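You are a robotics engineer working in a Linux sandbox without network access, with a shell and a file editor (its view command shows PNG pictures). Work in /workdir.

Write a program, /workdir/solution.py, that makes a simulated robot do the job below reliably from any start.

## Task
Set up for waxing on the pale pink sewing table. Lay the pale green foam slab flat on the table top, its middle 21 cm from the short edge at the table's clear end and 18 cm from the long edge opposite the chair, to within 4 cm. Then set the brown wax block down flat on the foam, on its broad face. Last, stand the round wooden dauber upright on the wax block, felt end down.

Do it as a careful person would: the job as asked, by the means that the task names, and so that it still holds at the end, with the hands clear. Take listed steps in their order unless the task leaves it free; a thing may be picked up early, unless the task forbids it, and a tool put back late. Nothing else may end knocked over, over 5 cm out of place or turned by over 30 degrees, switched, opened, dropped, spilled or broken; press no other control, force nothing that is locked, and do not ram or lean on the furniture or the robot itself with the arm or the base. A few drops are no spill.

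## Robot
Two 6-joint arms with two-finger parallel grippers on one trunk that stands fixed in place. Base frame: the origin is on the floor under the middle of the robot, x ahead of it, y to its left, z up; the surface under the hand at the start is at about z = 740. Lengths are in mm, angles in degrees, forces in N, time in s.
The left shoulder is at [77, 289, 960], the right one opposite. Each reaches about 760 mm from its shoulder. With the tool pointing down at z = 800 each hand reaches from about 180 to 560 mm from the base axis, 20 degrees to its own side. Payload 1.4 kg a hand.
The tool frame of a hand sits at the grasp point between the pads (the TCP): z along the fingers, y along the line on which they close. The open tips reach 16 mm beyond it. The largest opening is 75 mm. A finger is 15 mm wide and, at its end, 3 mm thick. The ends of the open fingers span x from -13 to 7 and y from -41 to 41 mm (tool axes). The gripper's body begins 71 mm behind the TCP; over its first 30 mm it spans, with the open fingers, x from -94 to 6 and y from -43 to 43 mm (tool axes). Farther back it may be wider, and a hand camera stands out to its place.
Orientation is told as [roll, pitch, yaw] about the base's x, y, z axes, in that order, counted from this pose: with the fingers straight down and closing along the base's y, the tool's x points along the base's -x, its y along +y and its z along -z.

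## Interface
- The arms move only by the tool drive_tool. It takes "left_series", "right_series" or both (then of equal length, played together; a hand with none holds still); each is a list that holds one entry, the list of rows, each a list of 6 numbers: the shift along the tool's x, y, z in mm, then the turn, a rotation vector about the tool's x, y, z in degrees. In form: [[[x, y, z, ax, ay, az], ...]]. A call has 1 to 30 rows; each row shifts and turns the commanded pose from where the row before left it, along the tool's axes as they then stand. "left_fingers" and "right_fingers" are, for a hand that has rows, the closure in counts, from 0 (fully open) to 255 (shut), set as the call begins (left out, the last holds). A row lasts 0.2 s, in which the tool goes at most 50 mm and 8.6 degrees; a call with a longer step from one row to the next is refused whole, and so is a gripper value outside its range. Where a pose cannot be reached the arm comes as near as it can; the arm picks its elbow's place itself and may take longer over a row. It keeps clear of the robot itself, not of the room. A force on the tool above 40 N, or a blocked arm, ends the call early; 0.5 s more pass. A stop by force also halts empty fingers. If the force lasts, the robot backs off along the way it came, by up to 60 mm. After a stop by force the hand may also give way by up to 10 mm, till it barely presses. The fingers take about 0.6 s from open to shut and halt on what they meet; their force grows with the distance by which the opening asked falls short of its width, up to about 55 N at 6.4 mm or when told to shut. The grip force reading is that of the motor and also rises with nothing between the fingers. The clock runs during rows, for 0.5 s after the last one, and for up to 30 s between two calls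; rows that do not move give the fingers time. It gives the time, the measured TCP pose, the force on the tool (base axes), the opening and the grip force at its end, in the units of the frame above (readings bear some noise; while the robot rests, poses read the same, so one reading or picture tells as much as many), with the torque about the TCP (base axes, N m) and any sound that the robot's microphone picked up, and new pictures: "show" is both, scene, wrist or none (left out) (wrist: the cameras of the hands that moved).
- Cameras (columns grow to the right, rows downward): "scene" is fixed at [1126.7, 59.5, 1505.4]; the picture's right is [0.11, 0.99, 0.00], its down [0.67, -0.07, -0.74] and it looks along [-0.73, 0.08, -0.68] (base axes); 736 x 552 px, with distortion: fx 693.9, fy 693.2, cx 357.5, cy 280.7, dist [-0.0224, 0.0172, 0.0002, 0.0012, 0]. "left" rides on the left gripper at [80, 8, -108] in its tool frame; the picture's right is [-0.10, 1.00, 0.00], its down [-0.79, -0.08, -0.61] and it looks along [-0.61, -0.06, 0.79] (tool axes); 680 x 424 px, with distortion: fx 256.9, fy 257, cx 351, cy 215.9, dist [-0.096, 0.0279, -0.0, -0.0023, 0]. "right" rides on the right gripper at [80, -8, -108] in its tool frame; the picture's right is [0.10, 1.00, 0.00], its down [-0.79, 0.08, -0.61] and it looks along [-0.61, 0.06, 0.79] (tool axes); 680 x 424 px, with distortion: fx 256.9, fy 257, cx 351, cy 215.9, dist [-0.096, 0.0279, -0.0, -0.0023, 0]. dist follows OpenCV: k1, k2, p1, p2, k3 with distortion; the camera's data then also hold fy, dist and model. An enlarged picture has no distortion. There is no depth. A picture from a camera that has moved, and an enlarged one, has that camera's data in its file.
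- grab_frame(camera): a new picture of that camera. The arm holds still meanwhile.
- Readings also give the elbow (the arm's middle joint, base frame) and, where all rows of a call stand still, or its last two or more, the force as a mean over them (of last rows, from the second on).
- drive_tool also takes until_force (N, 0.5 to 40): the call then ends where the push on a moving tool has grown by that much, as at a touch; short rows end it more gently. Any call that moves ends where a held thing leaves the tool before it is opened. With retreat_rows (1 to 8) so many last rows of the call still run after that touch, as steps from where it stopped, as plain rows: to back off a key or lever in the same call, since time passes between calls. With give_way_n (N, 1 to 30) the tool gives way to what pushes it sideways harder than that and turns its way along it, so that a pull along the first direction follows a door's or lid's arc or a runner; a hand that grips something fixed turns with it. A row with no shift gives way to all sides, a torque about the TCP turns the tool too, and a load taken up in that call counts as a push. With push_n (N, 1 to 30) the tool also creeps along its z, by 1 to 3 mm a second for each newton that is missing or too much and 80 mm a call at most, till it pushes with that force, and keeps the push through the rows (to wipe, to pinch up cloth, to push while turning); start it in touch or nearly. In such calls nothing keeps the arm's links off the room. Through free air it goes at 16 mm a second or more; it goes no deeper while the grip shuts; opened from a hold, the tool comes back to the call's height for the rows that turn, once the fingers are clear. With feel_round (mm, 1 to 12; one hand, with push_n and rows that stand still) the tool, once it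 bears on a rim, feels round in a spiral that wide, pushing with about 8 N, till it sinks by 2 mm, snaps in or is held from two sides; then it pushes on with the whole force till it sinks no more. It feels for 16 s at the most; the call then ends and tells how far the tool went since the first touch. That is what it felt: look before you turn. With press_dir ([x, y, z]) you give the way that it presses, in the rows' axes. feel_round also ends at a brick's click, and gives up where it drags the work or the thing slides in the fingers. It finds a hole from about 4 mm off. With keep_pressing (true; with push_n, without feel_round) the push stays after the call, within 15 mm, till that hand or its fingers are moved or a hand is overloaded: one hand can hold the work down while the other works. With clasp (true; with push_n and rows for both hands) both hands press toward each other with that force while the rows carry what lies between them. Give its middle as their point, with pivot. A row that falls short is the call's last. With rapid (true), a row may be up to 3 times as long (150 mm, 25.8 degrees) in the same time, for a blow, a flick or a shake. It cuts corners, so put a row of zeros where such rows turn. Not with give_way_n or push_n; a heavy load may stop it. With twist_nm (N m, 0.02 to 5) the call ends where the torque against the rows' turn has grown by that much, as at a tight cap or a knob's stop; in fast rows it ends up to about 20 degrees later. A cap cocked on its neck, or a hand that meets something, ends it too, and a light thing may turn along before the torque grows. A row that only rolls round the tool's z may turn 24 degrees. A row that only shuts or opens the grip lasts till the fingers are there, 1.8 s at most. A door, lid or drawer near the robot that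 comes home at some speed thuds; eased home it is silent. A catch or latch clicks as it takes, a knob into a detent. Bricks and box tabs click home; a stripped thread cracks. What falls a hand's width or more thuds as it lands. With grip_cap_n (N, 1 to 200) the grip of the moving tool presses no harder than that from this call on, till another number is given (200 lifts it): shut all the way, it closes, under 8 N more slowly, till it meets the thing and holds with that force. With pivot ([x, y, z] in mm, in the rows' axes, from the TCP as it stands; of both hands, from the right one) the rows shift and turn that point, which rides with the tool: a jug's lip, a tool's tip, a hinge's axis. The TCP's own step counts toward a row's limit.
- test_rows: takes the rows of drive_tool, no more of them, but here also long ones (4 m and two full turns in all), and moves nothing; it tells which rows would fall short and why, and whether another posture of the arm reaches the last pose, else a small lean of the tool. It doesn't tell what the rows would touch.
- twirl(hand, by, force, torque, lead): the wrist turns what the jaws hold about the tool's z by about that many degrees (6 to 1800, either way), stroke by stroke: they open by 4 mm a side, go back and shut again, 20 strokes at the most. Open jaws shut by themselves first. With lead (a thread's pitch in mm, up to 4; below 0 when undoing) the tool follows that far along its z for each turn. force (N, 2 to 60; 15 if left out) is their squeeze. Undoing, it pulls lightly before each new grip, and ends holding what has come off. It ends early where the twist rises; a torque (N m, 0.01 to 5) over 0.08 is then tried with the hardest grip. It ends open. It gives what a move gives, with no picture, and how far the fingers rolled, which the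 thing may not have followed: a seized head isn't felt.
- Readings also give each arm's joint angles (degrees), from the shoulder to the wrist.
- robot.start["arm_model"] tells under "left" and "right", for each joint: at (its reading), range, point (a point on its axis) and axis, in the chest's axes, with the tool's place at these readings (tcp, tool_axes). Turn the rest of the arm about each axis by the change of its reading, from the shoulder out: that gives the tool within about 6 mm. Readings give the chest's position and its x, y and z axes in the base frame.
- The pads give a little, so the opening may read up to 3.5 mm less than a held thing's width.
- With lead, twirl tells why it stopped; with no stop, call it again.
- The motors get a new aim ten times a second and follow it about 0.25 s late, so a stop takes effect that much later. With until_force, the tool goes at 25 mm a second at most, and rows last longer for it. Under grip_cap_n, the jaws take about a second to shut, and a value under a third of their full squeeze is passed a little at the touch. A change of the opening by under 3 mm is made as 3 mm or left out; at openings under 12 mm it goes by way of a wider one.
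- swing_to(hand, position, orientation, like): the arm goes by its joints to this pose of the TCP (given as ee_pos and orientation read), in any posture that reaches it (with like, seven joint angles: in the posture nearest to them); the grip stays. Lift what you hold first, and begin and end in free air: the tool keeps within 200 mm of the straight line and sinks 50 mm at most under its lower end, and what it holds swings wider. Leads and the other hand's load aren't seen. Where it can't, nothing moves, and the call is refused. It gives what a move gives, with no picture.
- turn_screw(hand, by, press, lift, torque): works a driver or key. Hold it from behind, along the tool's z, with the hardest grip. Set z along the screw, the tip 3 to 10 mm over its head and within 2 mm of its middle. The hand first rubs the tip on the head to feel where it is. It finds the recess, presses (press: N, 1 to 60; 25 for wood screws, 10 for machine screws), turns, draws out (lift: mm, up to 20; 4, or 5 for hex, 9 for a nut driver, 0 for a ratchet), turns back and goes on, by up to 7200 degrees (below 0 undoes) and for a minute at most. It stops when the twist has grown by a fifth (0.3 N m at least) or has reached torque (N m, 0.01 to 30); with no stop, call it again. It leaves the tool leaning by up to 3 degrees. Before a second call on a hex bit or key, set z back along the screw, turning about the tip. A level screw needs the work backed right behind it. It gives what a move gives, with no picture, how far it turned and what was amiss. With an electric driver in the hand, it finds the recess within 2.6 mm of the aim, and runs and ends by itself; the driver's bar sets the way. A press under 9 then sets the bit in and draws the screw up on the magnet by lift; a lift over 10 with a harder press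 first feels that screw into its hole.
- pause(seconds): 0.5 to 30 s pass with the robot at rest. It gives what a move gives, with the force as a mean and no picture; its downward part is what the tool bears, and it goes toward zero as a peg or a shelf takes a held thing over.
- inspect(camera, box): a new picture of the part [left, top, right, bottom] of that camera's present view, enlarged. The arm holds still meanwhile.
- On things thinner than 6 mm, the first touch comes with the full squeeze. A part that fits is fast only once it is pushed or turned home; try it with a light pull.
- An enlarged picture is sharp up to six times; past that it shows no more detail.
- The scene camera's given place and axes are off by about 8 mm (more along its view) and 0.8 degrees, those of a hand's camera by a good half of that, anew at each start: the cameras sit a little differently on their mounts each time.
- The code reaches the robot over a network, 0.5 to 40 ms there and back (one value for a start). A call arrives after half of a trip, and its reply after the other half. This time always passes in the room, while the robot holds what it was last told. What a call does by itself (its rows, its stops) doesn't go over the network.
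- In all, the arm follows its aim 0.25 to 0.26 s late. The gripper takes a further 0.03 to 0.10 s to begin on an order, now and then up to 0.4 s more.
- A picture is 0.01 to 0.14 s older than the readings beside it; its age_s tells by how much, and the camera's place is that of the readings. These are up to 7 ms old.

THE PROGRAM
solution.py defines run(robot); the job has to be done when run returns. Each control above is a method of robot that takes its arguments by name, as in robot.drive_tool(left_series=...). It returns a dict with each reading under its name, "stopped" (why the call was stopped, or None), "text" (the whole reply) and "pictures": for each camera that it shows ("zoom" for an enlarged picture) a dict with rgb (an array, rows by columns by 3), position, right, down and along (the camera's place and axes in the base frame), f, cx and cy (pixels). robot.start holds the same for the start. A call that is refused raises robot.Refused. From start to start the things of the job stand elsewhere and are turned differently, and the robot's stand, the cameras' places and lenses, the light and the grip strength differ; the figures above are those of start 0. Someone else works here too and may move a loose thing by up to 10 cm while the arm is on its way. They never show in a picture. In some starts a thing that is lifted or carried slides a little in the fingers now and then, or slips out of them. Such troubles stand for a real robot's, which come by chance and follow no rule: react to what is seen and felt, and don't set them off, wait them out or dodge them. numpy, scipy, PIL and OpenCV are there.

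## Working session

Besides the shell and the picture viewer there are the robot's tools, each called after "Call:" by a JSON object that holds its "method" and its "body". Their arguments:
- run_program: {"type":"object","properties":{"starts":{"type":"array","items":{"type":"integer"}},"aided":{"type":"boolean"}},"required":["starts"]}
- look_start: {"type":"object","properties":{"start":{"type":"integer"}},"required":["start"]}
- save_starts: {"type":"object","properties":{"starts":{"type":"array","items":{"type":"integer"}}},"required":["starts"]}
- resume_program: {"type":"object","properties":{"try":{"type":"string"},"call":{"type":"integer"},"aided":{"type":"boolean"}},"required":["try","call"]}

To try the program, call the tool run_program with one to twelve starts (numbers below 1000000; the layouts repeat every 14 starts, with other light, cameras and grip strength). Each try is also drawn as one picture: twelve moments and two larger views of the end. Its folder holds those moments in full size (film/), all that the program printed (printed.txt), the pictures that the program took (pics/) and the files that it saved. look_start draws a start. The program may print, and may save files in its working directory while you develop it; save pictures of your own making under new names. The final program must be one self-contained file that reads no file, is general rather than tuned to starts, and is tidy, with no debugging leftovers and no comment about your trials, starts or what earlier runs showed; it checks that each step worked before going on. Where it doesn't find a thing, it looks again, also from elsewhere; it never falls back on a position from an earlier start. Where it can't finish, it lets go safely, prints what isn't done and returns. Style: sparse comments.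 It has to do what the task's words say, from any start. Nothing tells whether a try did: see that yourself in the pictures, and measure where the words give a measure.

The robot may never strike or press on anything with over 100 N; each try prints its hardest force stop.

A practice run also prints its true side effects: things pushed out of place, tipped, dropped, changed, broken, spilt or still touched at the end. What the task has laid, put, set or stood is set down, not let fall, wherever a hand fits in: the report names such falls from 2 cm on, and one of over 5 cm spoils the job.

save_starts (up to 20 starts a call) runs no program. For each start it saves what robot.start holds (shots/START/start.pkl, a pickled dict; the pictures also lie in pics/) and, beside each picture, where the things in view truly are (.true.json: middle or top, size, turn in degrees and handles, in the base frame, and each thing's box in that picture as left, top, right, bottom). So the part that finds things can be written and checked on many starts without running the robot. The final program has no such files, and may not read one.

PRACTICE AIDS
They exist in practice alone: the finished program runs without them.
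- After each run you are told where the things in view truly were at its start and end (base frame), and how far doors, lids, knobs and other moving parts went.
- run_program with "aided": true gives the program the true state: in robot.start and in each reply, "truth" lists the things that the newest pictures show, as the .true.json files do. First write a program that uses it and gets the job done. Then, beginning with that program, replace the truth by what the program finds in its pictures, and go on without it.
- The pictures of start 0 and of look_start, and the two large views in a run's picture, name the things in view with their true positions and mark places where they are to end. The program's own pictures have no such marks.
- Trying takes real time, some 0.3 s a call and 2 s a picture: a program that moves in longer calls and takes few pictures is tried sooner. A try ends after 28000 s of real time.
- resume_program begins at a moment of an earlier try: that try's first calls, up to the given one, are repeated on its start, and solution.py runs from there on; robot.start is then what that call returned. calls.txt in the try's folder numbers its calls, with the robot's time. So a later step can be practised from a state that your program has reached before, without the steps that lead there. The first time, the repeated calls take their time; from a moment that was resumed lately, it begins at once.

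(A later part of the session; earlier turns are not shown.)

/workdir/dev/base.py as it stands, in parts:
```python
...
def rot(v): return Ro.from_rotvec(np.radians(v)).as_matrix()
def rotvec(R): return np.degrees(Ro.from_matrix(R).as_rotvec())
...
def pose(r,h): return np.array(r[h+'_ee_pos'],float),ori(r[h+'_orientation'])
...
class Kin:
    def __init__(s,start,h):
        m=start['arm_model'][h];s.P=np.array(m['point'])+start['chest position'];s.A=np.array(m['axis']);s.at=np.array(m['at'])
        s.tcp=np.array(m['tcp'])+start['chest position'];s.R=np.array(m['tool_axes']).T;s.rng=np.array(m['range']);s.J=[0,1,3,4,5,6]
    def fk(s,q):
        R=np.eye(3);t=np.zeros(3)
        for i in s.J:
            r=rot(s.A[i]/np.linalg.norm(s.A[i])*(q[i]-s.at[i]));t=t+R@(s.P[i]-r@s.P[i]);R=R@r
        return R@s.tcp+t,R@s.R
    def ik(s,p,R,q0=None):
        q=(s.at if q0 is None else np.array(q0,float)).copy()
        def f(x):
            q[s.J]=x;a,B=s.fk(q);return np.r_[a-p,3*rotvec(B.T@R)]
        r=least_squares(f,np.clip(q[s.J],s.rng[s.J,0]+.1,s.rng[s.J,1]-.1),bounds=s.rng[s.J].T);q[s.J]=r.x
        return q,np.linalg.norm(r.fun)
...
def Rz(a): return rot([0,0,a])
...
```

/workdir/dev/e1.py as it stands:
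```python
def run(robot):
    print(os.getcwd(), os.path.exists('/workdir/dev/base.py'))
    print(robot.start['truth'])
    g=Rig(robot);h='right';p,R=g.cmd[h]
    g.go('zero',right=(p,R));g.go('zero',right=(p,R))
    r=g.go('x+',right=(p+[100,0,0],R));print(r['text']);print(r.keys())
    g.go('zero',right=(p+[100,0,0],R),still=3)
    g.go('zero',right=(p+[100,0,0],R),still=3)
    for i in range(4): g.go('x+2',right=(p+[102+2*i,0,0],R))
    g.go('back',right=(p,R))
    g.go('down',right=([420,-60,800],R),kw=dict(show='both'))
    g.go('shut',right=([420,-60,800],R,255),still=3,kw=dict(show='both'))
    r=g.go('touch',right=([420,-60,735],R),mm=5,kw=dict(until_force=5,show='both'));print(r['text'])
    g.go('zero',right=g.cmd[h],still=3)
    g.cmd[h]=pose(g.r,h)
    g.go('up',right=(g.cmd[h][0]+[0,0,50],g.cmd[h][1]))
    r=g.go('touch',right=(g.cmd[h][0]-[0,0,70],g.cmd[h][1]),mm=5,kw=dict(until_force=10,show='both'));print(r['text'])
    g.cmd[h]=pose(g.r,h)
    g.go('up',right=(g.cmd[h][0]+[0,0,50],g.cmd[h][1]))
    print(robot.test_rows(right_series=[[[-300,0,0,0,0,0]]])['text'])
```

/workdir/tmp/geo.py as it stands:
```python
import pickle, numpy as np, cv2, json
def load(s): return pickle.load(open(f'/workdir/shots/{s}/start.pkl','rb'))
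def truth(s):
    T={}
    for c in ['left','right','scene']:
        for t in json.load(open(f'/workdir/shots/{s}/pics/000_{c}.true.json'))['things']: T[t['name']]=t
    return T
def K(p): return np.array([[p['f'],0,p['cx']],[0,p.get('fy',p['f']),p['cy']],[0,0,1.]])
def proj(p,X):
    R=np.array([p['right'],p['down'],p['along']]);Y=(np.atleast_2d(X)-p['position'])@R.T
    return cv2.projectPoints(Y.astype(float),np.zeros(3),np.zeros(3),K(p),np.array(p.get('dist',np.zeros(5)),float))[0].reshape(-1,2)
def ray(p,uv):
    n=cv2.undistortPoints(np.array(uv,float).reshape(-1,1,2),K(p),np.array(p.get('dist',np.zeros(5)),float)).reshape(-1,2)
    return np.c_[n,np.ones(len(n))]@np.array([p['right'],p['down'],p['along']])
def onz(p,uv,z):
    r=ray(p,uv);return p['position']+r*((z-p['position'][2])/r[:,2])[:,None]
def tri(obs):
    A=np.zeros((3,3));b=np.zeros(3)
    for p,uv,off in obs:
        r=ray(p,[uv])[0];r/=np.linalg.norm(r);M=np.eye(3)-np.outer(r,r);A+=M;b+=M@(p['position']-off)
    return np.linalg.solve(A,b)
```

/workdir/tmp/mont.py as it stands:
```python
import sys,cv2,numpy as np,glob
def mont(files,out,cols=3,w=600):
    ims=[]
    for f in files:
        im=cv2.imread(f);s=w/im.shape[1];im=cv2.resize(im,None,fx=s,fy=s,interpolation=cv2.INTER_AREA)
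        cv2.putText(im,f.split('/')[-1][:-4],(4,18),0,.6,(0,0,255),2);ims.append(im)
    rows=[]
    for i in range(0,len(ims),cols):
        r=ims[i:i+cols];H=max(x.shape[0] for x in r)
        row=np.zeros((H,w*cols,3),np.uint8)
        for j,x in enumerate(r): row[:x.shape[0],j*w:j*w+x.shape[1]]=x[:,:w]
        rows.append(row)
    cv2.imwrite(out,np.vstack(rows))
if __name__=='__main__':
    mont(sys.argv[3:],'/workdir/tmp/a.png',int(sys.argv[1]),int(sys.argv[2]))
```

Call:
{"method": "run_program", "body": {"starts": [0,1,4,5,10,13], "aided": true}}

```text
start 0: the program ran to its end; ended at 76 s after 42 calls; force stops 0; side effects: none; picture: runs/005_start0/film.png
truly, at the start (base frame, mm): foam block middle [673.0, -43.0, 751.0]; second sewing table top top [523.0, 226.0, 740.0], turned -135.0 degrees; leather wax block middle [313.0, -39.0, 751.0], turned -144.0 degrees; felt dauber middle [545.0, -159.0, 773.0], turned 63.0 degrees
truly, at the end (base frame, mm): foam block middle [673.0, -43.0, 751.0]; second sewing table top top [523.0, 226.0, 740.0], turned -135.0 degrees; leather wax block middle [313.0, -39.0, 751.0], turned -144.0 degrees; felt dauber middle [545.0, -159.0, 773.0], turned 63.0 degrees

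start 1: the program ran to its end; ended at 74 s after 42 calls; force stops 0; side effects: none; picture: runs/005_start1/film.png
truly, at the start (base frame, mm): foam block middle [673.0, 28.0, 751.0]; second sewing table top top [523.0, 297.0, 740.0], turned -135.0 degrees; leather wax block middle [495.0, -92.0, 751.0], turned 37.0 degrees; felt dauber middle [559.0, -209.0, 773.0], turned -84.0 degrees
truly, at the end (base frame, mm): foam block middle [673.0, 28.0, 751.0]; second sewing table top top [523.0, 297.0, 740.0], turned -135.0 degrees; leather wax block middle [495.0, -92.0, 751.0], turned 37.0 degrees; felt dauber middle [559.0, -209.0, 773.0], turned -84.0 degrees

start 4: the program ran to its end; ended at 70 s after 42 calls; force stops 0; side effects: none; picture: runs/005_start4/film.png
truly, at the start (base frame, mm): foam block middle [638.0, 63.0, 751.0]; second sewing table top top [488.0, 332.0, 740.0], turned -135.0 degrees; leather wax block middle [414.0, -6.0, 751.0], turned -98.0 degrees; felt dauber middle [545.0, -90.0, 773.0], turned 149.0 degrees
truly, at the end (base frame, mm): foam block middle [638.0, 63.0, 751.0]; second sewing table top top [488.0, 332.0, 740.0], turned -135.0 degrees; leather wax block middle [414.0, -6.0, 751.0], turned -98.0 degrees; felt dauber middle [545.0, -90.0, 773.0], turned 149.0 degrees

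start 5: the program ran to its end; ended at 76 s after 42 calls; force stops 0; side effects: none; picture: runs/005_start5/film.png
truly, at the start (base frame, mm): foam block middle [673.0, 28.0, 751.0]; second sewing table top top [523.0, 297.0, 740.0], turned -135.0 degrees; leather wax block middle [496.0, 81.0, 751.0], turned -7.0 degrees; felt dauber middle [590.0, -155.0, 773.0], turned -84.0 degrees
truly, at the end (base frame, mm): foam block middle [673.0, 28.0, 751.0]; second sewing table top top [523.0, 297.0, 740.0], turned -135.0 degrees; leather wax block middle [496.0, 81.0, 751.0], turned -7.0 degrees; felt dauber middle [590.0, -155.0, 773.0], turned -84.0 degrees

start 10: the program ran to its end; ended at 72 s after 42 calls; force stops 0; side effects: none; picture: runs/005_start10/film.png
truly, at the start (base frame, mm): foam block middle [673.0, 28.0, 751.0]; second sewing table top top [523.0, 297.0, 740.0], turned -135.0 degrees; leather wax block middle [414.0, -31.0, 751.0], turned 100.0 degrees; felt dauber middle [525.0, -200.0, 773.0], turned -77.0 degrees
truly, at the end (base frame, mm): foam block middle [673.0, 28.0, 751.0]; second sewing table top top [523.0, 297.0, 740.0], turned -135.0 degrees; leather wax block middle [414.0, -31.0, 751.0], turned 100.0 degrees; felt dauber middle [525.0, -200.0, 773.0], turned -77.0 degrees

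start 13: the program ran to its end; ended at 70 s after 42 calls; force stops 0; side effects: none; picture: runs/005_start13/film.png
truly, at the start (base frame, mm): foam block middle [673.0, 28.0, 751.0]; second sewing table top top [523.0, 297.0, 740.0], turned -135.0 degrees; leather wax block middle [443.0, -132.0, 751.0], turned 60.0 degrees; felt dauber middle [589.0, -194.0, 773.0], turned 122.0 degrees
truly, at the end (base frame, mm): foam block middle [673.0, 28.0, 751.0]; second sewing table top top [523.0, 297.0, 740.0], turned -135.0 degrees; leather wax block middle [443.0, -132.0, 751.0], turned 60.0 degrees; felt dauber middle [589.0, -194.0, 773.0], turned 122.0 degrees
```

```bash
cd /workdir; ls runs/005_start0; df -h . | tail -1; python3 tmp/mont.py 4 450 $(for s in 0 1 4 10; do ls runs/005_start$s/pics/*zoom.png; done) $(for s in 0 1 4 10; do ls runs/005_start$s/pics/*right.png | sed -n '3p;6p'; done)
```

```text
calls.txt
film
film.png
log.pkl
pics
printed.txt
solution.py
/dev/vda        252G  1.7G   80G   3% /
```

View /workdir/tmp/a.png

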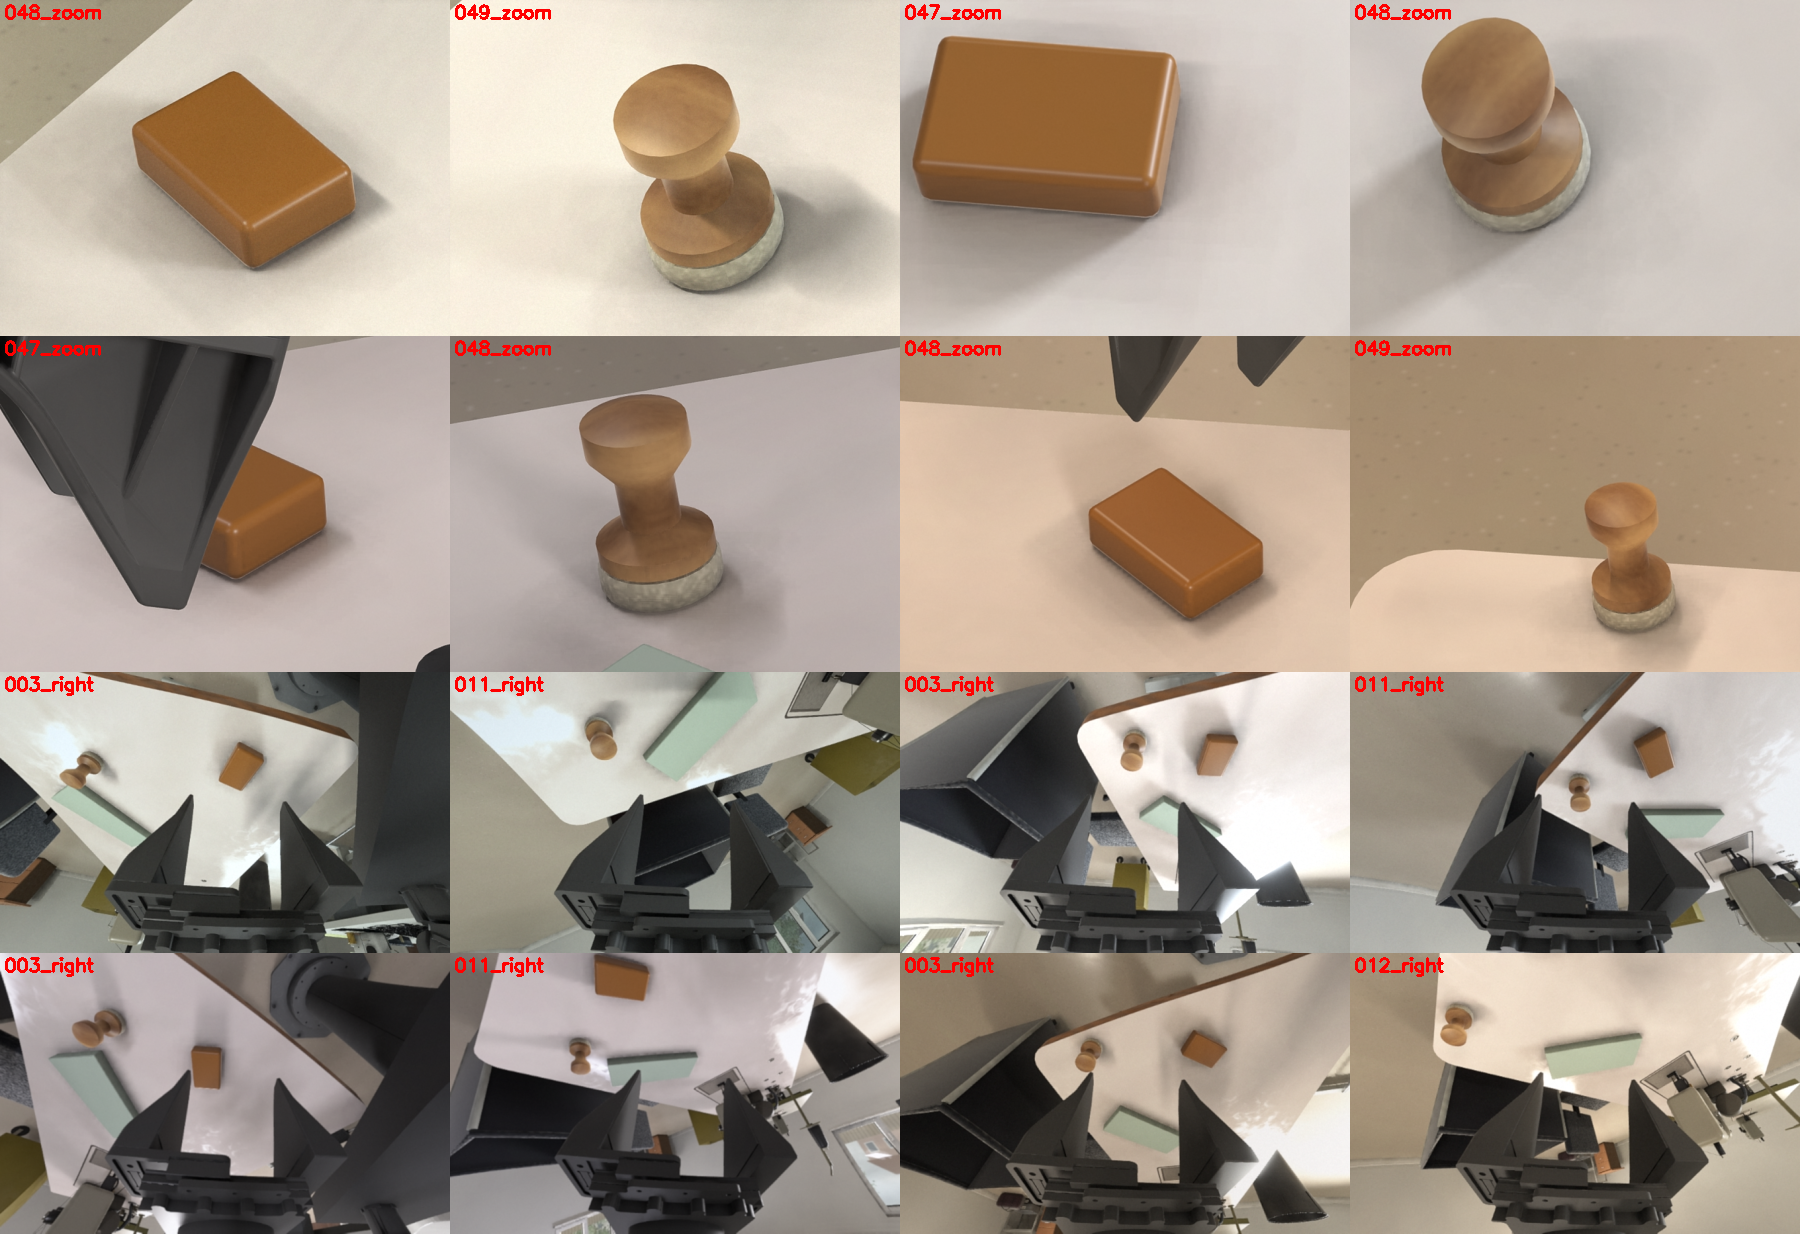

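```bash
cd /workdir; cat > tmp/fric.py <<'E'
import sys;sys.path.insert(0,'dev')
from base import *
import matplotlib
E
python3 tmp/fric.py 2>&1 | tail -1; cat > tmp/fric.py <<'E'
import sys;sys.path.insert(0,'dev')
from base import *
np.set_printoptions(precision=2)
for s in (0,1,4,5,10,13):
    L=pickle.load(open(f'runs/005_start{s}/log.pkl','rb'))
    for h in ('right','left'):
        k=Kin(L[0]['r'],h);prev=None;D=[];fe=[]
        for e in L:
            if e['hand']!=h: continue
            q=np.array(e['r'][h+'_joint angles']);qc,_=k.ik(*e['cmd'][h],q)
            p,R=k.fk(q);pm,Rm=pose(e['r'],h);fe.append(np.r_[p-pm,rotvec(R@Rm.T)])
            if prev is not None:
                D.append(np.r_[qc-prev,q-qc])
                if s==0 and h=='right': print((qc-prev)[k.J].round(1),(q-qc)[k.J],pm-e['cmd'][h][0])
            prev=qc
        D=np.array(D);out=[]
        for j in k.J:
            m=abs(D[:,j])>5;A=np.c_[np.sign(D[m,j]),np.ones(m.sum())];c=np.linalg.lstsq(A,D[m,7+j],rcond=None)[0]
            out.append('%.2f/%.2f/%.2f'%(*c,np.std(A@c-D[m,7+j])))
        print(s,h[0],' '.join(out),'fk',np.abs(fe).max(0))
E
python3 tmp/fric.py
```

```text
ModuleNotFoundError: No module named 'matplotlib'
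[12.   7.6 -6.3  5.3 -1.7 26. ] [-0.15 -0.42  0.54 -0.32  0.1  -0.06] [-0.25 -1.7   0.09]
[ -6.2  36.6 -44.8  22.3  -0.4 -11.1] [-0.01 -1.13  0.75 -0.5  -0.13 -0.02] [-0.35  0.89  5.29]
[-0.1  0.2  1.4 -1.6 -0.  -0.1] [ 0.08 -1.07 -0.21  0.1  -0.13  0.07] [1.2  2.72 8.48]
[-0.4 -0.7  1.  -0.3 -0.  -0.4] [ 0.15 -0.35 -0.23  0.3  -0.23  0.24] [-0.74  1.35  3.41]
[-0.7 -0.7  1.5 -0.7 -0.  -0.7] [ 0.16  0.38 -0.49  0.53 -0.22  0.24] [-1.39  1.11  0.16]
[ 0.2  1.  -2.4  1.5  0.   0.2] [ 0.   -0.6   0.45 -0.03 -0.22  0.09] [-1.62 -0.18  2.69]
[-17.4  -8.5  -1.4 -17.6  -0.9  39.1] [ 0.24  0.96  0.05  0.33 -0.36 -0.2 ] [-2.82  1.68 -8.56]
[-7.7  0.8 -1.8 -2.1 -1.8 47.6] [ 0.14  0.2   0.35 -0.4   0.13 -0.14] [-0.45  0.85 -3.1 ]
[ 21.8 -34.6  60.5 -24.5   5.  -93.6] [ 0.05  0.45 -0.58  0.95 -0.33  0.61] [-1.57  0.86 -0.32]
[  7.4  15.8 -16.7  11.5  -0.6 -14.2] [-0.27 -0.94  0.9  -0.34 -0.07  0.29] [-1.15 -3.1   1.8 ]
[ 0.4  1.5 -0.1 -1.4  0.1  0.4] [-0.11 -0.77  0.9   0.27 -0.12 -0.03] [-3.74 -4.17  0.48]
[ 0.   0.8  1.1 -1.9  0.   0. ] [-0.12 -0.8   0.13  0.08 -0.12 -0.03] [0.24 0.44 4.74]
[-0.8 -0.6  0.4  0.2 -0.3 -0.7] [ 0.37 -0.3  -0.29 -0.09  0.04  0.31] [0.14 3.34 3.18]
[ 1.   1.2 -0.5 -0.7  0.3  1. ] [-0.25 -0.57  0.19  0.37 -0.2  -0.15] [-0.32 -2.05  2.37]
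[ -6.5  -5.8   1.  -10.3   1.6 -16.8] [ 0.09  0.57 -0.15  0.38 -0.    0.31] [-1.51 -0.13 -3.88]
[ -8.4  11.4 -14.9  13.5  -2.   24.6] [ 0.15 -0.24 -0.18  0.06  0.31 -0.44] [0.95 0.37 2.7 ]
[ -6.5  28.8 -50.6  13.2  -3.8  89.6] [ 0.1   0.24 -1.42  0.51 -0.18 -0.32] [1.67 2.45 6.04]
[ 17.7 -10.8  10.4  32.4   2.3 -98.1] [-0.16  1.57 -1.65  0.81 -0.48  0.56] [ 1.06  1.24 -5.05]
0 r -0.13/-0.01/0.09 -0.69/0.19/0.47 -0.62/-0.50/0.77 -0.26/0.30/0.42 0.00/0.00/nan -0.29/0.06/0.19 fk [0.37 0.49 0.68 0.09 0.11 0.09]
0 l -0.17/-0.02/0.19 -0.59/0.41/0.58 -0.40/-0.26/0.73 -0.37/0.12/0.49 0.00/0.00/nan -0.44/-0.03/0.14 fk [0.47 0.33 0.97 0.13 0.11 0.11]
1 r -0.13/0.02/0.08 -0.78/-0.05/0.20 -0.48/0.03/0.38 -0.32/0.13/0.30 0.00/0.00/nan -0.34/-0.06/0.08 fk [0.4  0.51 0.55 0.09 0.06 0.12]
1 l -0.18/-0.04/0.08 -0.70/-0.15/0.34 -0.46/0.27/0.27 -0.20/-0.19/0.24 -0.25/-0.25/0.00 -0.36/0.03/0.09 fk [0.52 0.64 0.75 0.09 0.15 0.11]
4 r -0.03/-0.01/0.25 -0.58/0.09/0.21 -0.08/-0.10/0.46 -0.35/0.34/0.32 0.00/0.00/nan -0.42/0.01/0.19 fk [0.53 0.63 0.68 0.11 0.12 0.1 ]
4 l -0.21/-0.07/0.19 -0.88/-0.01/0.46 -0.76/0.19/0.82 -0.61/-0.10/0.53 -0.20/-0.20/0.00 -0.29/-0.08/0.18 fk [0.47 0.5  0.59 0.09 0.09 0.09]
5 r -0.24/-0.05/0.07 -0.62/0.01/0.31 0.39/0.39/0.75 -0.11/-0.01/0.40 0.00/0.00/nan -0.32/-0.08/0.15 fk [0.61 0.63 0.56 0.08 0.11 0.08]
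5 l -0.13/0.07/0.12 -0.68/-0.10/0.35 -0.39/0.16/0.57 -0.41/-0.05/0.35 0.00/0.00/nan -0.38/0.00/0.15 fk [0.66 0.38 0.74 0.11 0.13 0.11]
10 r -0.20/0.03/0.08 -0.81/-0.02/0.17 -0.74/0.18/0.28 -0.41/-0.18/0.28 0.00/0.00/nan -0.41/-0.03/0.18 fk [0.61 0.55 0.73 0.08 0.11 0.09]
10 l -0.15/-0.15/0.18 -0.57/0.00/0.13 -0.46/-0.14/0.23 -0.40/0.07/0.24 0.00/0.00/nan -0.21/-0.10/0.19 fk [0.58 0.54 0.8  0.11 0.1  0.07]
13 r -0.13/0.06/0.07 -0.39/0.55/0.83 0.19/-0.07/1.20 0.16/0.29/0.79 0.00/0.00/nan -0.32/-0.09/0.11 fk [0.51 0.67 0.66 0.07 0.13 0.11]
13 l -0.23/-0.03/0.08 -0.69/-0.05/0.22 -0.63/0.40/0.35 -0.37/-0.20/0.29 0.00/0.00/nan -0.24/0.03/0.10 fk [0.44 0.69 0.57 0.13 0.14 0.13]
numpy/_core/_methods.py:222: RuntimeWarning: Degrees of freedom <= 0 for slice
  ret = _var(a, axis=axis, dtype=dtype, out=out, ddof=ddof,
numpy/_core/_methods.py:180: RuntimeWarning: invalid value encountered in divide
  arrmean = um.true_divide(arrmean, div, out=arrmean,
numpy/_core/_methods.py:214: RuntimeWarning: invalid value encountered in scalar divide
  ret = ret.dtype.type(ret / rcount)
```

```bash
cd /workdir/tmp; python3 - <<'E'
from geo import *
np.set_printoptions(precision=2,suppress=True,linewidth=200)
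ims=[]
for s,c in [(0,'scene'),(2,'scene'),(10,'scene'),(14,'scene'),(19,'scene'),(15,'scene')]:
    im=load(s)['pictures'][c]['rgb'].astype(np.float32)
    im=cv2.GaussianBlur(im,(0,0),.7)
    L=np.log(im+8)
    a=L[...,0]-L[...,1];b=L[...,1]-L[...,2]
    g=np.clip(128-a*700,0,255);w=np.clip((a+b)*200,0,255)
    ims.append(np.vstack([cv2.resize(x.astype(np.uint8),None,fx=.42,fy=.42,interpolation=cv2.INTER_AREA) for x in (g,w)]))
r1=np.hstack(ims);ims=[]
for s,c in [(0,'left'),(2,'right'),(10,'right'),(14,'right'),(19,'left'),(15,'right')]:
    im=load(s)['pictures'][c]['rgb'].astype(np.float32)
    im=cv2.GaussianBlur(im,(0,0),.7)
    L=np.log(im+8)
    a=L[...,0]-L[...,1];b=L[...,1]-L[...,2]
    g=np.clip(128-a*700,0,255);w=np.clip((a+b)*200,0,255)
    ims.append(np.vstack([cv2.resize(x.astype(np.uint8),(r1.shape[1]//6,192),interpolation=cv2.INTER_AREA) for x in (g,w)]))
cv2.imwrite('a.png',np.vstack([r1,np.hstack(ims)]))
for s in range(20):
    d=load(s);out=[]
    for c in ('scene','right'):
        p=d['pictures'][c];L=np.log(cv2.GaussianBlur(p['rgb'].astype(np.float32),(0,0),1)+8)
        T={t['name']:t for t in json.load(open(f'/workdir/shots/{s}/pics/000_{c}.true.json'))['things']}
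        for n in ('foam block','leather wax block','felt dauber'):
            if 'box' not in T.get(n,{}): out.append('-');continue
            b=T[n]['box'];u,v=(b[0]+b[2])//2,(b[1]+b[3])//2
            x=np.median(L[v-2:v+3,u-2:u+3].reshape(-1,3),0)
            ring=L[max(0,b[1]-15):b[3]+15,max(0,b[0]-15):b[2]+15]
            ring=np.r_[ring[0],ring[-1],ring[:,0],ring[:,-1]];t=np.median(ring,0);x=x-t
            out.append('%5.2f %5.2f %5.2f'%(x[0]-x[1],x[1]-x[2],x[1]))
        if c=='scene': out.insert(0,str(np.exp(t).astype(int)-8))
    print(s,' | '.join(out))
E
```

```text
0 [254 254 253] | -0.08  0.08 -0.01 |  0.37  0.67 -0.68 |  0.24  0.36 -0.58 | -0.12  0.04 -0.02 |  0.34  0.54 -0.63 |  0.25  0.30 -0.85
1 [226 219 213] | -0.12  0.04 -0.04 |  0.35  0.58 -0.68 |  0.24  0.26 -0.63 | -0.01 -0.00 -1.17 |  0.34  0.54 -0.66 |  0.26  0.28 -0.99
2 [254 254 254] | -0.10  0.05  0.00 |  0.36  0.56 -0.64 |  0.25  0.26 -0.68 | -0.12  0.05  0.45 |  0.35  0.54 -0.71 |  0.23  0.28 -0.93
3 [190 189 189] | -0.12  0.05 -0.08 |  0.33  0.50 -0.69 |  0.26  0.34 -0.68 | -0.12  0.07  0.13 |  0.34  0.49 -0.70 |  0.26  0.26  0.17
4 [181 171 168] | -0.12  0.05 -0.02 |  0.34  0.51 -0.71 |  0.28  0.35 -0.67 | -0.26 -0.12  0.71 |  0.28  0.43 -0.76 |  0.24  0.30 -0.93
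5 [177 175 178] | -0.12  0.04 -0.07 |  0.35  0.60 -0.75 |  0.22  0.33 -0.49 | -0.12  0.05  0.01 |  0.33  0.52 -0.69 |  0.26  0.27 -0.93
6 [220 205 193] | -0.11  0.05 -0.08 |  0.35  0.55 -0.70 |  0.24  0.33 -0.53 | -0.12  0.04  0.67 |  0.33  0.52 -0.66 |  0.22  0.30 -0.67
7 [208 207 209] | -0.12  0.05 -0.07 |  0.33  0.51 -0.69 |  0.21  0.35 -0.51 | -0.01  0.02 -1.25 |  0.34  0.55 -0.70 |  0.24  0.31 -0.67
8 [183 170 164] | -0.12  0.05 -0.09 |  0.36  0.56 -0.76 |  0.23  0.31 -0.49 | -0.13  0.04  0.09 |  0.36  0.56 -0.72 |  0.27  0.30  0.35
9 [197 186 181] | -0.11  0.05  0.02 |  0.32  0.49 -0.68 |  0.28  0.36 -0.58 | -0.02  0.01 -1.35 |  0.34  0.53 -0.72 |  0.23  0.29 -0.83
10 [194 167 138] | -0.10  0.06 -0.12 |  0.32  0.44 -0.64 |  0.18  0.26 -0.37 | -0.13  0.04 -0.02 |  0.36  0.61 -0.70 |  0.24  0.33 -0.78
11 [208 189 180] | -0.12  0.05 -0.06 |  0.36  0.59 -0.73 |  0.19  0.27 -0.57 | -0.02  0.01 -1.57 | -0.01  0.02 -1.44 |  0.24  0.30 -0.99
12 [125 106  96] | -0.12  0.05 -0.08 |  0.34  0.45 -0.73 |  0.14  0.28  0.10 | -0.01 -0.02  0.01 |  0.42  0.53 -0.55 |  0.28  0.29 -0.64
13 [216 195 177] | -0.12  0.05 -0.09 |  0.35  0.59 -0.74 |  0.29  0.36 -0.91 | -0.12  0.06  0.01 |  0.34  0.53 -0.72 |  0.24  0.30 -0.89
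14 [210 190 175] | -0.13  0.06 -0.10 |  0.35  0.66 -0.71 |  0.28  0.36 -0.73 | -0.13  0.04  0.10 |  0.34  0.53 -0.72 |  0.22  0.31 -0.79
15 [167 164 164] | -0.12  0.05 -0.06 |  0.35  0.57 -0.73 |  0.21  0.30 -0.39 | -0.02 -0.01 -1.24 |  0.33  0.49 -0.71 |  0.21  0.28 -0.91
16 [183 164 158] | -0.12  0.05 -0.13 |  0.34  0.52 -0.72 |  0.25  0.35 -0.65 | -0.12  0.05  0.18 |  0.34  0.51 -0.72 |  0.25  0.31 -0.98
17 [179 175 172] | -0.12  0.05 -0.09 |  0.36  0.62 -0.75 |  0.20  0.31 -0.38 | -0.14  0.03  0.17 |  0.36  0.58 -0.75 |  0.27  0.31 -0.90
18 [205 200 193] | -0.13  0.05  0.00 |  0.33  0.48 -0.77 |  0.23  0.28 -0.69 | -0.05 -0.06 -1.29 |  0.31  0.41 -0.69 |  0.23  0.30 -0.81
19 [185 164 151] | -0.12  0.05 -0.03 |  0.36  0.66 -0.75 |  0.28  0.30 -0.68 | -0.00  0.02 -1.34 |  0.30  0.39 -0.64 |  0.26  0.34 -0.90
```

View /workdir/tmp/a.png

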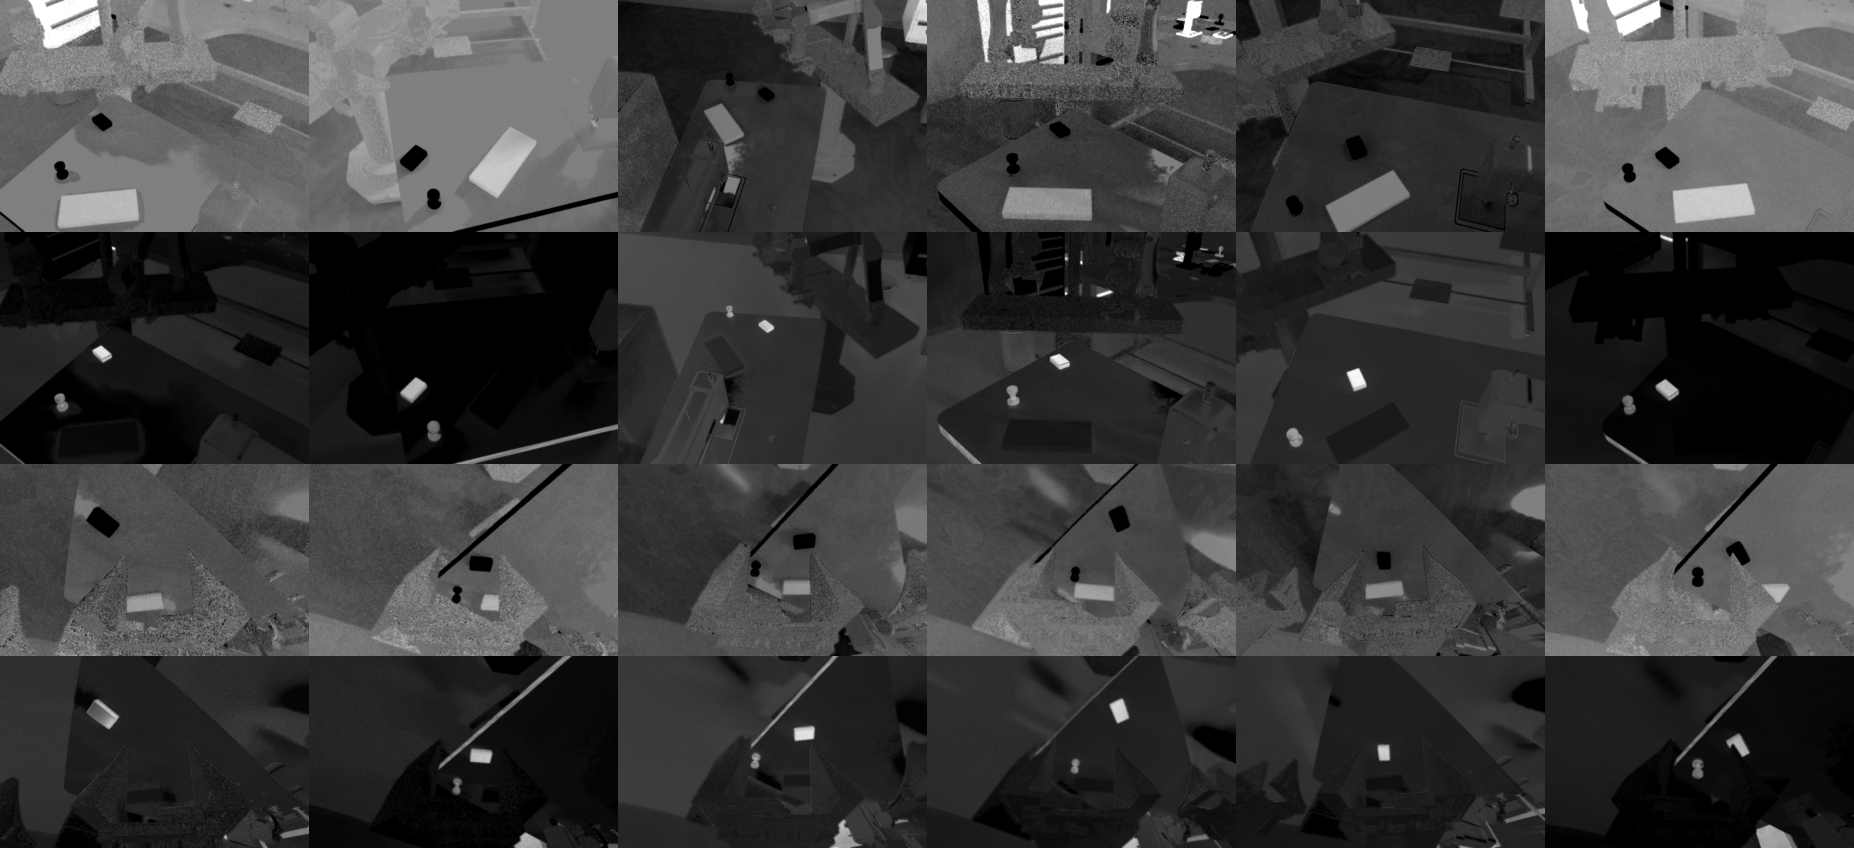

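```bash
cd /workdir; cat > dev/vis0.py <<'E'
import sys;sys.path.insert(0,'/workdir/dev')
from base import *
from scipy.ndimage import map_coordinates
def box_points(size,r):
    s=np.array([[x,y,z] for x in(-1,1) for y in(-1,1) for z in(-1,1)],float)
    d=np.array([[1,0,0],[0,1,0],[0,0,1],[1,1,0],[1,0,1],[0,1,1],[1,1,1]],float);d/=np.linalg.norm(d,axis=1)[:,None]
    return (s[:,None]*(np.array(size)/2-r+r*d)).reshape(-1,3)
def lathe(*rings):
    a=np.linspace(0,2*np.pi,24,endpoint=False)
    return np.vstack([np.c_[r*np.cos(a),r*np.sin(a),np.full(24,z-33.)] for r,z in rings])
def dauber(x):
    z0,r0,z1,z2,r1,z3,z4,r2,z5,z6=x
    return [lathe((r0,z0),(r0,z1),(r1,z2)),lathe((r1,z2),(r1,z3)),lathe((r1,z3),(r2,z4),(r2,z5),(r2*.5,z6))]
D0=np.array([10,18.5,16,22,9,42,52,16,62,65.])
SH={'foam':[box_points([218,91,21],1)],'wax':[box_points([70,45,22],3)],'dauber':dauber(D0)}
class View:
    def __init__(s,pic):
        s.p=np.array(pic['position'],float);s.R=Ro.from_matrix(np.array([pic['right'],pic['down'],pic['along']]).T).as_matrix()
        s.K=np.array([[pic['f'],0,pic['cx']],[0,pic.get('fy',pic['f']),pic['cy']],[0,0,1.]]);s.dist=np.array(pic.get('dist',np.zeros(5)),float);s.f=pic['f']
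        s.rgb=cv2.GaussianBlur(pic['rgb'].astype(np.float32),(0,0),.7);s.h,s.w=s.rgb.shape[:2]
    def px(s,X):
        Y=(np.atleast_2d(X)-s.p)@s.R;ok=(Y[:,2]>10)&(np.hypot(Y[:,0],Y[:,1])<2.1*Y[:,2])
        uv=cv2.projectPoints(Y,np.zeros(3),np.zeros(3),s.K,s.dist)[0].reshape(-1,2);uv[~ok]=-1e4;return uv
    def norm(s,uv): return cv2.undistortPointsIter(np.array(uv,float).reshape(-1,1,2),s.K,s.dist,None,None,(3,30,1e-6)).reshape(-1,2)
    def inside(s,uv): return (uv[:,0]>=0)&(uv[:,0]<s.w-1)&(uv[:,1]>=0)&(uv[:,1]<s.h-1)
    def balance(s,X):
        uv=s.px(X);uv=uv[s.inside(uv)].astype(int);c=s.rgb[uv[:,1],uv[:,0]]
        if len(c)<10:c=s.rgb.reshape(-1,3)[::50]
        c=c[c[:,1]>.7*np.percentile(c[:,1],80)];lv=np.median(c[:,1]);u=c[c.max(1)<248];c=u if len(u)>.15*len(c) else c
        s.n=s.rgb/(np.median(c/c[:,1:2],0)*lv).astype(np.float32)
    def mask(s,kind):
        r,g,b=s.n[...,0],s.n[...,1],s.n[...,2]
        if kind=='foam':
            c=g-r;m=(c>.065*g)&(c>.03)&(g>.35)&(g-b<.17*g)&(g-b>-.03*g)&(c<.25*g)&(s.rgb[...,0]<246)
        else:
            c=r-b;m=(c>.27*r)&(c>.08)&(r-g>.11*r)
        return cv2.morphologyEx(m.astype(np.uint8),cv2.MORPH_OPEN,np.ones((3,3))),c
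    def edge(s,m,c,n=120):
        P=max(cv2.findContours(m,cv2.RETR_EXTERNAL,cv2.CHAIN_APPROX_NONE)[0],key=len)[:,0].astype(float)
        t=np.roll(P,-3,0)-np.roll(P,3,0);N=np.c_[-t[:,1],t[:,0]]/(np.linalg.norm(t,axis=1)[:,None]+1e-9)
        k=max(1,len(P)//n);P,N=P[::k],N[::k];d=np.arange(-3,4.01,.5)
        S=P[:,None]+N[:,None]*d[None,:,None];xy=[S[...,1],S[...,0]]
        prof=map_coordinates(c,xy,order=1,mode='nearest');lo=prof[:,-3:].mean(1);hi=prof[:,:4].max(1)
        fr=np.clip((prof-lo[:,None])/np.maximum(hi-lo,1e-3)[:,None],0,1);fr[:,:2]=1
        off=d[0]-.25+.5*np.clip(2*fr-.5,0,1).sum(1);out=map_coordinates(s.n[...,1],xy,order=1,mode='nearest')[:,-1]
        E=P+N*off[:,None];sure=(out>.4)&s.inside(S[:,-1])&(lo<.5*hi)
        return E,sure
def outline(parts,p,R,pts):
    best=None
    for X in parts:
        Y=X@R.T+p;u=Y[:,:2]/np.maximum(Y[:,2:],5);H=u[cv2.convexHull(u.astype(np.float32)*1000,returnPoints=False)[:,0]]
        e=np.roll(H,-1,0)-H;n=np.c_[e[:,1],-e[:,0]]/(np.linalg.norm(e,axis=1)[:,None]+1e-12)
        d=(pts@n.T-(H*n).sum(1)).max(1);best=d if best is None else np.minimum(best,d)
    return best
def tposes(truth):
    T={}
    for t in truth:
        if 'corners' in t:
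            c=np.array(t['corners']);e=c[1]-c[0]+c[2]-c[3];T['foam']=(c.mean(0)*[1,1,0]+[0,0,t['top_z']-10.5],Rz(np.degrees(np.arctan2(e[1],e[0]))))
        elif 'wax' in t['name']:T['wax']=(np.array(t['centre']),Rz(t['yaw']))
        elif t['name']=='felt dauber':T['dauber']=(np.array(t['centre']),np.eye(3))
        elif 'table' in t['name']:T['table']=np.array(t['top'])
    return T
def grid(T):
    a,b=np.meshgrid(np.arange(-480,100,15.),np.arange(-400,100,15.));return T['table']+np.c_[a.ravel(),b.ravel(),0*a.ravel()]@Rz(45).T
def observe(v,T):
    v.balance(grid(T));O={}
    for k in SH:
        if k not in T: continue
        m,c=v.mask(k);n,lab,st,cen=cv2.connectedComponentsWithStats(m);X=np.vstack(SH[k])@T[k][1].T+T[k][0];uv=v.px(X)
        if not v.inside(uv).any() or n<2 or uv.min()<-2000: continue
        A=cv2.contourArea(cv2.convexHull(uv.astype(np.float32)));d=np.linalg.norm(cen-(uv.min(0)+uv.max(0))/2,axis=1)+1e4*((st[:,4]<.35*A)|(st[:,4]>1.6*A));d[0]=1e5;i=d.argmin()
        if d[i]>v.f*.09+10: continue
        E,sure=v.edge((lab==i).astype(np.uint8),c);O[k]=(v.norm(E),sure,E)
    return O
def resid(v,O,T,p,R,SH=SH):
    out=[]
    for k,(pts,sure,_) in O.items():
        d=outline(SH[k],R.T@(T[k][0]-p),R.T@T[k][1],pts)*v.f;out.append(np.where(sure,d,np.maximum(d,0)))
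    return np.concatenate(out)
def campose(v,O,T,SH=SH):
    f=lambda x:np.r_[resid(v,O,T,v.p+x[:3],rot(x[3:])@v.R,SH),x[:3]/15,x[3:]/3]
    r=least_squares(f,np.zeros(6),loss='soft_l1',f_scale=2,diff_step=None,x_scale=[5,5,5,1,1,1],method='trf',jac=lambda x:np.array([(f(x+e)-f(x-e))/.02 for e in np.eye(6)*.01]).T)
    r=least_squares(f,r.x,loss='cauchy',f_scale=1,x_scale=[5,5,5,1,1,1],jac=lambda x:np.array([(f(x+e)-f(x-e))/.02 for e in np.eye(6)*.01]).T)
    return r
E
cat > tmp/cal1.py <<'E'
import sys;sys.path.insert(0,'/workdir/dev')
from vis0 import *
np.set_printoptions(precision=2)
out=[];Z=[]
for s in (0,1,4,5,10,13):
    L=pickle.load(open(f'runs/005_start{s}/log.pkl','rb'));T=tposes(L[0]['r']['truth'])
    for e in L:
        for c,pic in e['r'].get('pictures',{}).items():
            v=View(pic);O=observe(v,T)
            if c=='zoom':
                if O: v.rgb=v.n=None;Z.append((v,O,T))
                continue
            if len(O)<2: continue
            r=campose(v,O,T);sd=np.sqrt(np.diag(np.linalg.inv(r.jac.T@r.jac)));v.rgb=v.n=None
            out.append(dict(s=s,c=c,v=v,O=O,T=T,x=r.x,r={k:x for k,x in e['r'].items() if k!='pictures'},arm=L[0]['r']['arm_model']))
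            if s in(0,4) and c!='scene':
                print(s,c[0],''.join(k[0] for k in O),r.x[:3].round(1),r.x[3:],'tool',pose(e['r'],c)[1].T@r.x[3:],'sd',sd[:3].max().round(1),sd[3:].max().round(2),'med',np.median(abs(r.fun)).round(2),np.array(e['r'][c+'_joint angles']).round().astype(int)[[0,1,3,4,5,6]])
pickle.dump((out,Z),open('tmp/cal1.pkl','wb'))
E
time python3 tmp/cal1.py
```

```text
0 r fwd [  7.  -13.5   2.1] [-0.62  2.01  1.78] tool [ 0.62  2.03 -1.77] sd 1.9 0.3 med 0.52 [19 18 92 70 90 19]
0 l fw [ 8.1 17.4 -3.2] [ 1.6   2.37 -3.35] tool [-1.59  2.41  3.32] sd 2.5 0.39 med 0.19 [34 21 86 73 90 34]
0 r fwd [11.4 -4.8  1.3] [-2.62  1.31  1.12] tool [-0.68  2.58 -1.64] sd 0.9 0.17 med 0.61 [ 35   1 120  38  92 -35]
0 r fwd [ 13.9 -10.9   3.1] [-2.45  1.28  1.66] tool [-0.16  2.66 -1.82] sd 1.0 0.16 med 0.61 [ 47   7 115  42  90  -9]
0 r fwd [14.7 -6.4  1.4] [-1.66  1.6   1.69] tool [-0.66  2.21 -1.69] sd 0.6 0.13 med 0.35 [ 41  43  70  64  90 -20]
0 r fd [ 4.5 -5.6  7.1] [-1.69  3.17  1.21] tool [ 0.84  3.51 -1.16] sd 0.9 0.18 med 0.27 [23 37 70 47 89 17]
0 r fd [ 4.2 -0.5 -2.4] [-1.54  3.14  0.64] tool [ 3.25  1.23 -0.75] sd 1.6 0.31 med 0.4 [15 37 68 44 88 65]
0 r fwd [12.3 -6.9  1.9] [-2.76  1.42  1.22] tool [-0.73  2.69 -1.84] sd 0.8 0.16 med 0.57 [ 36   2 128  21  92 -28]
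0 r fwd [11.2 -2.7  1.7] [-2.6   1.58  1.3 ] tool [-0.81  2.59 -1.88] sd 0.5 0.14 med 0.71 [ 30  26  99  31  92 -34]
0 r fd [ 4.8 -2.7 -4.8] [-2.07  2.79  0.72] tool [ 2.96  1.73 -0.9 ] sd 1.4 0.28 med 0.68 [23 55 47 44 88 55]
0 l wd [20.6 -5.7 -2.2] [ 4.74  1.3  -3.53] tool [3.71 2.43 4.12] sd 1.7 0.42 med 0.32 [ 53  27  89  41  92 -61]
0 l fd [  7.1  19.5 -15.9] [ 3.17  0.66 -3.48] tool [-1.04  2.41  3.96] sd 2.6 0.32 med 0.47 [39 43 61 42 88 28]
0 l fw [21.   5.2 -6.2] [ 2.75  2.41 -3.24] tool [2.4  2.72 3.27] sd 1.3 0.18 med 0.34 [ 44  53  40  81  90 -41]
0 l fd [ 10.5  16.2 -14.7] [ 3.18  0.62 -3.61] tool [-0.67  2.51  4.1 ] sd 3.2 0.41 med 0.5 [40 44 61 49 89  9]
0 l fd [ -3.2   5.1 -14.9] [ 2.27  1.47 -1.97] tool [-0.91  1.88  2.62] sd 4.3 0.54 med 0.61 [ 14   8 106  38  90   6]
0 l fwd [21.6  7.4 -3.6] [ 3.29  1.85 -3.36] tool [2.01 3.04 3.49] sd 0.8 0.2 med 0.34 [ 48  34  80  53  91 -33]
0 l fwd [21.3 10.  -2.8] [ 3.37  2.16 -3.71] tool [2.17 2.92 4.07] sd 0.9 0.19 med 0.28 [ 36  15 106  29  92 -28]
0 l fd [ 2.4  2.1 -4.7] [ 3.82  1.37 -1.8 ] tool [-0.58  2.97  3.26] sd 2.4 0.33 med 0.57 [ 22  30  78  38  91 -18]
0 l wd [25.  -2.9 -1.5] [ 4.56  2.55 -3.56] tool [3.5  3.56 3.88] sd 2.8 0.71 med 0.21 [ 45  44  63  60  91 -51]
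0 l fd [ 11.    5.7 -15.8] [ 3.6  -0.32 -2.49] tool [-0.1   2.38  3.69] sd 3.4 0.42 med 0.44 [ 45   8 111  27  92 -21]
4 r fwd [ 3.  -3.2 17.6] [-1.54  1.35 -1.01] tool [1.54 1.35 1.02] sd 2.1 0.32 med 0.41 [34 22 92 66 90 34]
4 l fw [ 1.2 24.1  7.9] [ 1.02  0.25 -4.89] tool [-1.02  0.27  4.89] sd 4.2 0.44 med 0.23 [29 12 92 76 90 29]
4 r fwd [ 1.  -4.5 10.5] [-0.91  1.17 -1.63] tool [-0.5   1.41  1.62] sd 0.7 0.14 med 0.64 [ 44  44  66  60  91 -24]
4 r fwd [ 0.1 -4.2 10.5] [-0.96  0.98 -1.13] tool [-0.76  1.16  1.12] sd 0.6 0.11 med 0.48 [ 43  32  87  57  90 -38]
4 r fwd [-1.5 -3.   5. ] [-0.44  1.46 -1.01] tool [-0.38  1.44  1.06] sd 0.5 0.11 med 0.53 [ 34  28  93  28  91 -21]
4 r fwd [ 1.4 -4.3 11.6] [-0.5   1.67 -0.98] tool [1.25 1.32 0.84] sd 1.0 0.14 med 0.58 [ 11  -6 127  32  88  24]
4 r fwd [ 4.4 -3.7 13.1] [-0.78  2.57 -1.76] tool [1.42 1.91 2.14] sd 1.0 0.18 med 0.49 [41 19 93 34 88 35]
4 r fwd [ 1.9 -6.2  7.2] [-0.48  1.43 -1.47] tool [-0.9   1.1   1.55] sd 0.7 0.15 med 0.49 [ 41  37  72  53  91 -35]
4 r fwd [-1.8 -0.4  3.8] [-0.7   1.11 -1.19] tool [-0.83  1.16  1.05] sd 0.5 0.13 med 0.4 [ 32  46  56  55  92 -55]
4 r fwd [-2.3 -2.1  2.7] [-0.33  1.15 -1.26] tool [-0.8   0.95  1.21] sd 0.8 0.17 med 0.55 [ 27  38  63  57  92 -52]
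4 r fwd [-3.3 -8.7 12.9] [-0.79  1.26 -1.26] tool [-0.41  1.41  1.28] sd 1.2 0.16 med 0.52 [ 47   3 109  45  91 -22]
4 r wd [10.9 -3.5 20. ] [-1.57  4.1  -0.37] tool [-2.02  3.88  0.59] sd 1.4 0.33 med 0.47 [ 40  41  74  54  90 -10]
4 r fwd [ 2.9 -5.4 18.1] [-0.93  2.82 -1.03] tool [2.37 1.59 1.33] sd 1.2 0.2 med 0.41 [ 26  -6 127  30  86  54]
4 l wd [17.8 -4.5 28.4] [ 5.1   0.46 -3.93] tool [-1.11  4.85  4.11] sd 2.4 0.43 med 0.44 [ 49  38  64  74  90 -21]
4 l fd [-4.9 12.9 -2.5] [ 3.43 -0.69 -3.25] tool [-1.29  0.26  4.59] sd 2.3 0.36 med 0.57 [18 39 77 32 89  8]
4 l fd [-5.7 17.3 -4.9] [ 3.83 -1.95 -2.94] tool [-2.34 -0.2   4.65] sd 2.9 0.31 med 0.36 [36 33 78 39 88 25]
4 l fwd [ 6.1 16.8  7.3] [ 3.71 -0.87 -2.87] tool [-1.16  1.69  4.31] sd 0.8 0.18 med 0.57 [38 20 99 28 90 -5]
4 l fwd [-0.9 17.1  5.9] [ 3.94 -0.26 -3.22] tool [-2.04  1.26  4.49] sd 1.8 0.27 med 0.53 [ 32  -1 117  33  88  26]
4 l fwd [ 3.6 12.5  9.3] [ 3.54  0.11 -3.72] tool [-1.42  1.74  4.62] sd 1.5 0.24 med 0.74 [27 30 71 56 90  0]
4 l fwd [12.5 11.1 13.9] [ 3.62 -0.41 -3.52] tool [-0.53  2.33  4.47] sd 1.4 0.23 med 0.57 [ 38  24  85  48  91 -26]
4 l fwd [-6.1 12.   9. ] [ 4.14  0.63 -3.52] tool [-3.01  0.63  4.52] sd 1.8 0.25 med 0.48 [ 25  -4 120  39  87  46]
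4 l wd [12.   1.6 25.9] [ 6.24 -0.88 -3.29] tool [0.08 4.29 5.67] sd 2.2 0.57 med 0.18 [ 40  20 106  23  92 -45]
4 l fd [-1.7  7.8  4.7] [ 3.83 -0.62 -3.18] tool [-1.99  1.11  4.47] sd 1.6 0.31 med 0.61 [ 21  59  41  56  90 -10]
real	0m17.977s
user	0m17.978s
sys	0m0.486s
```

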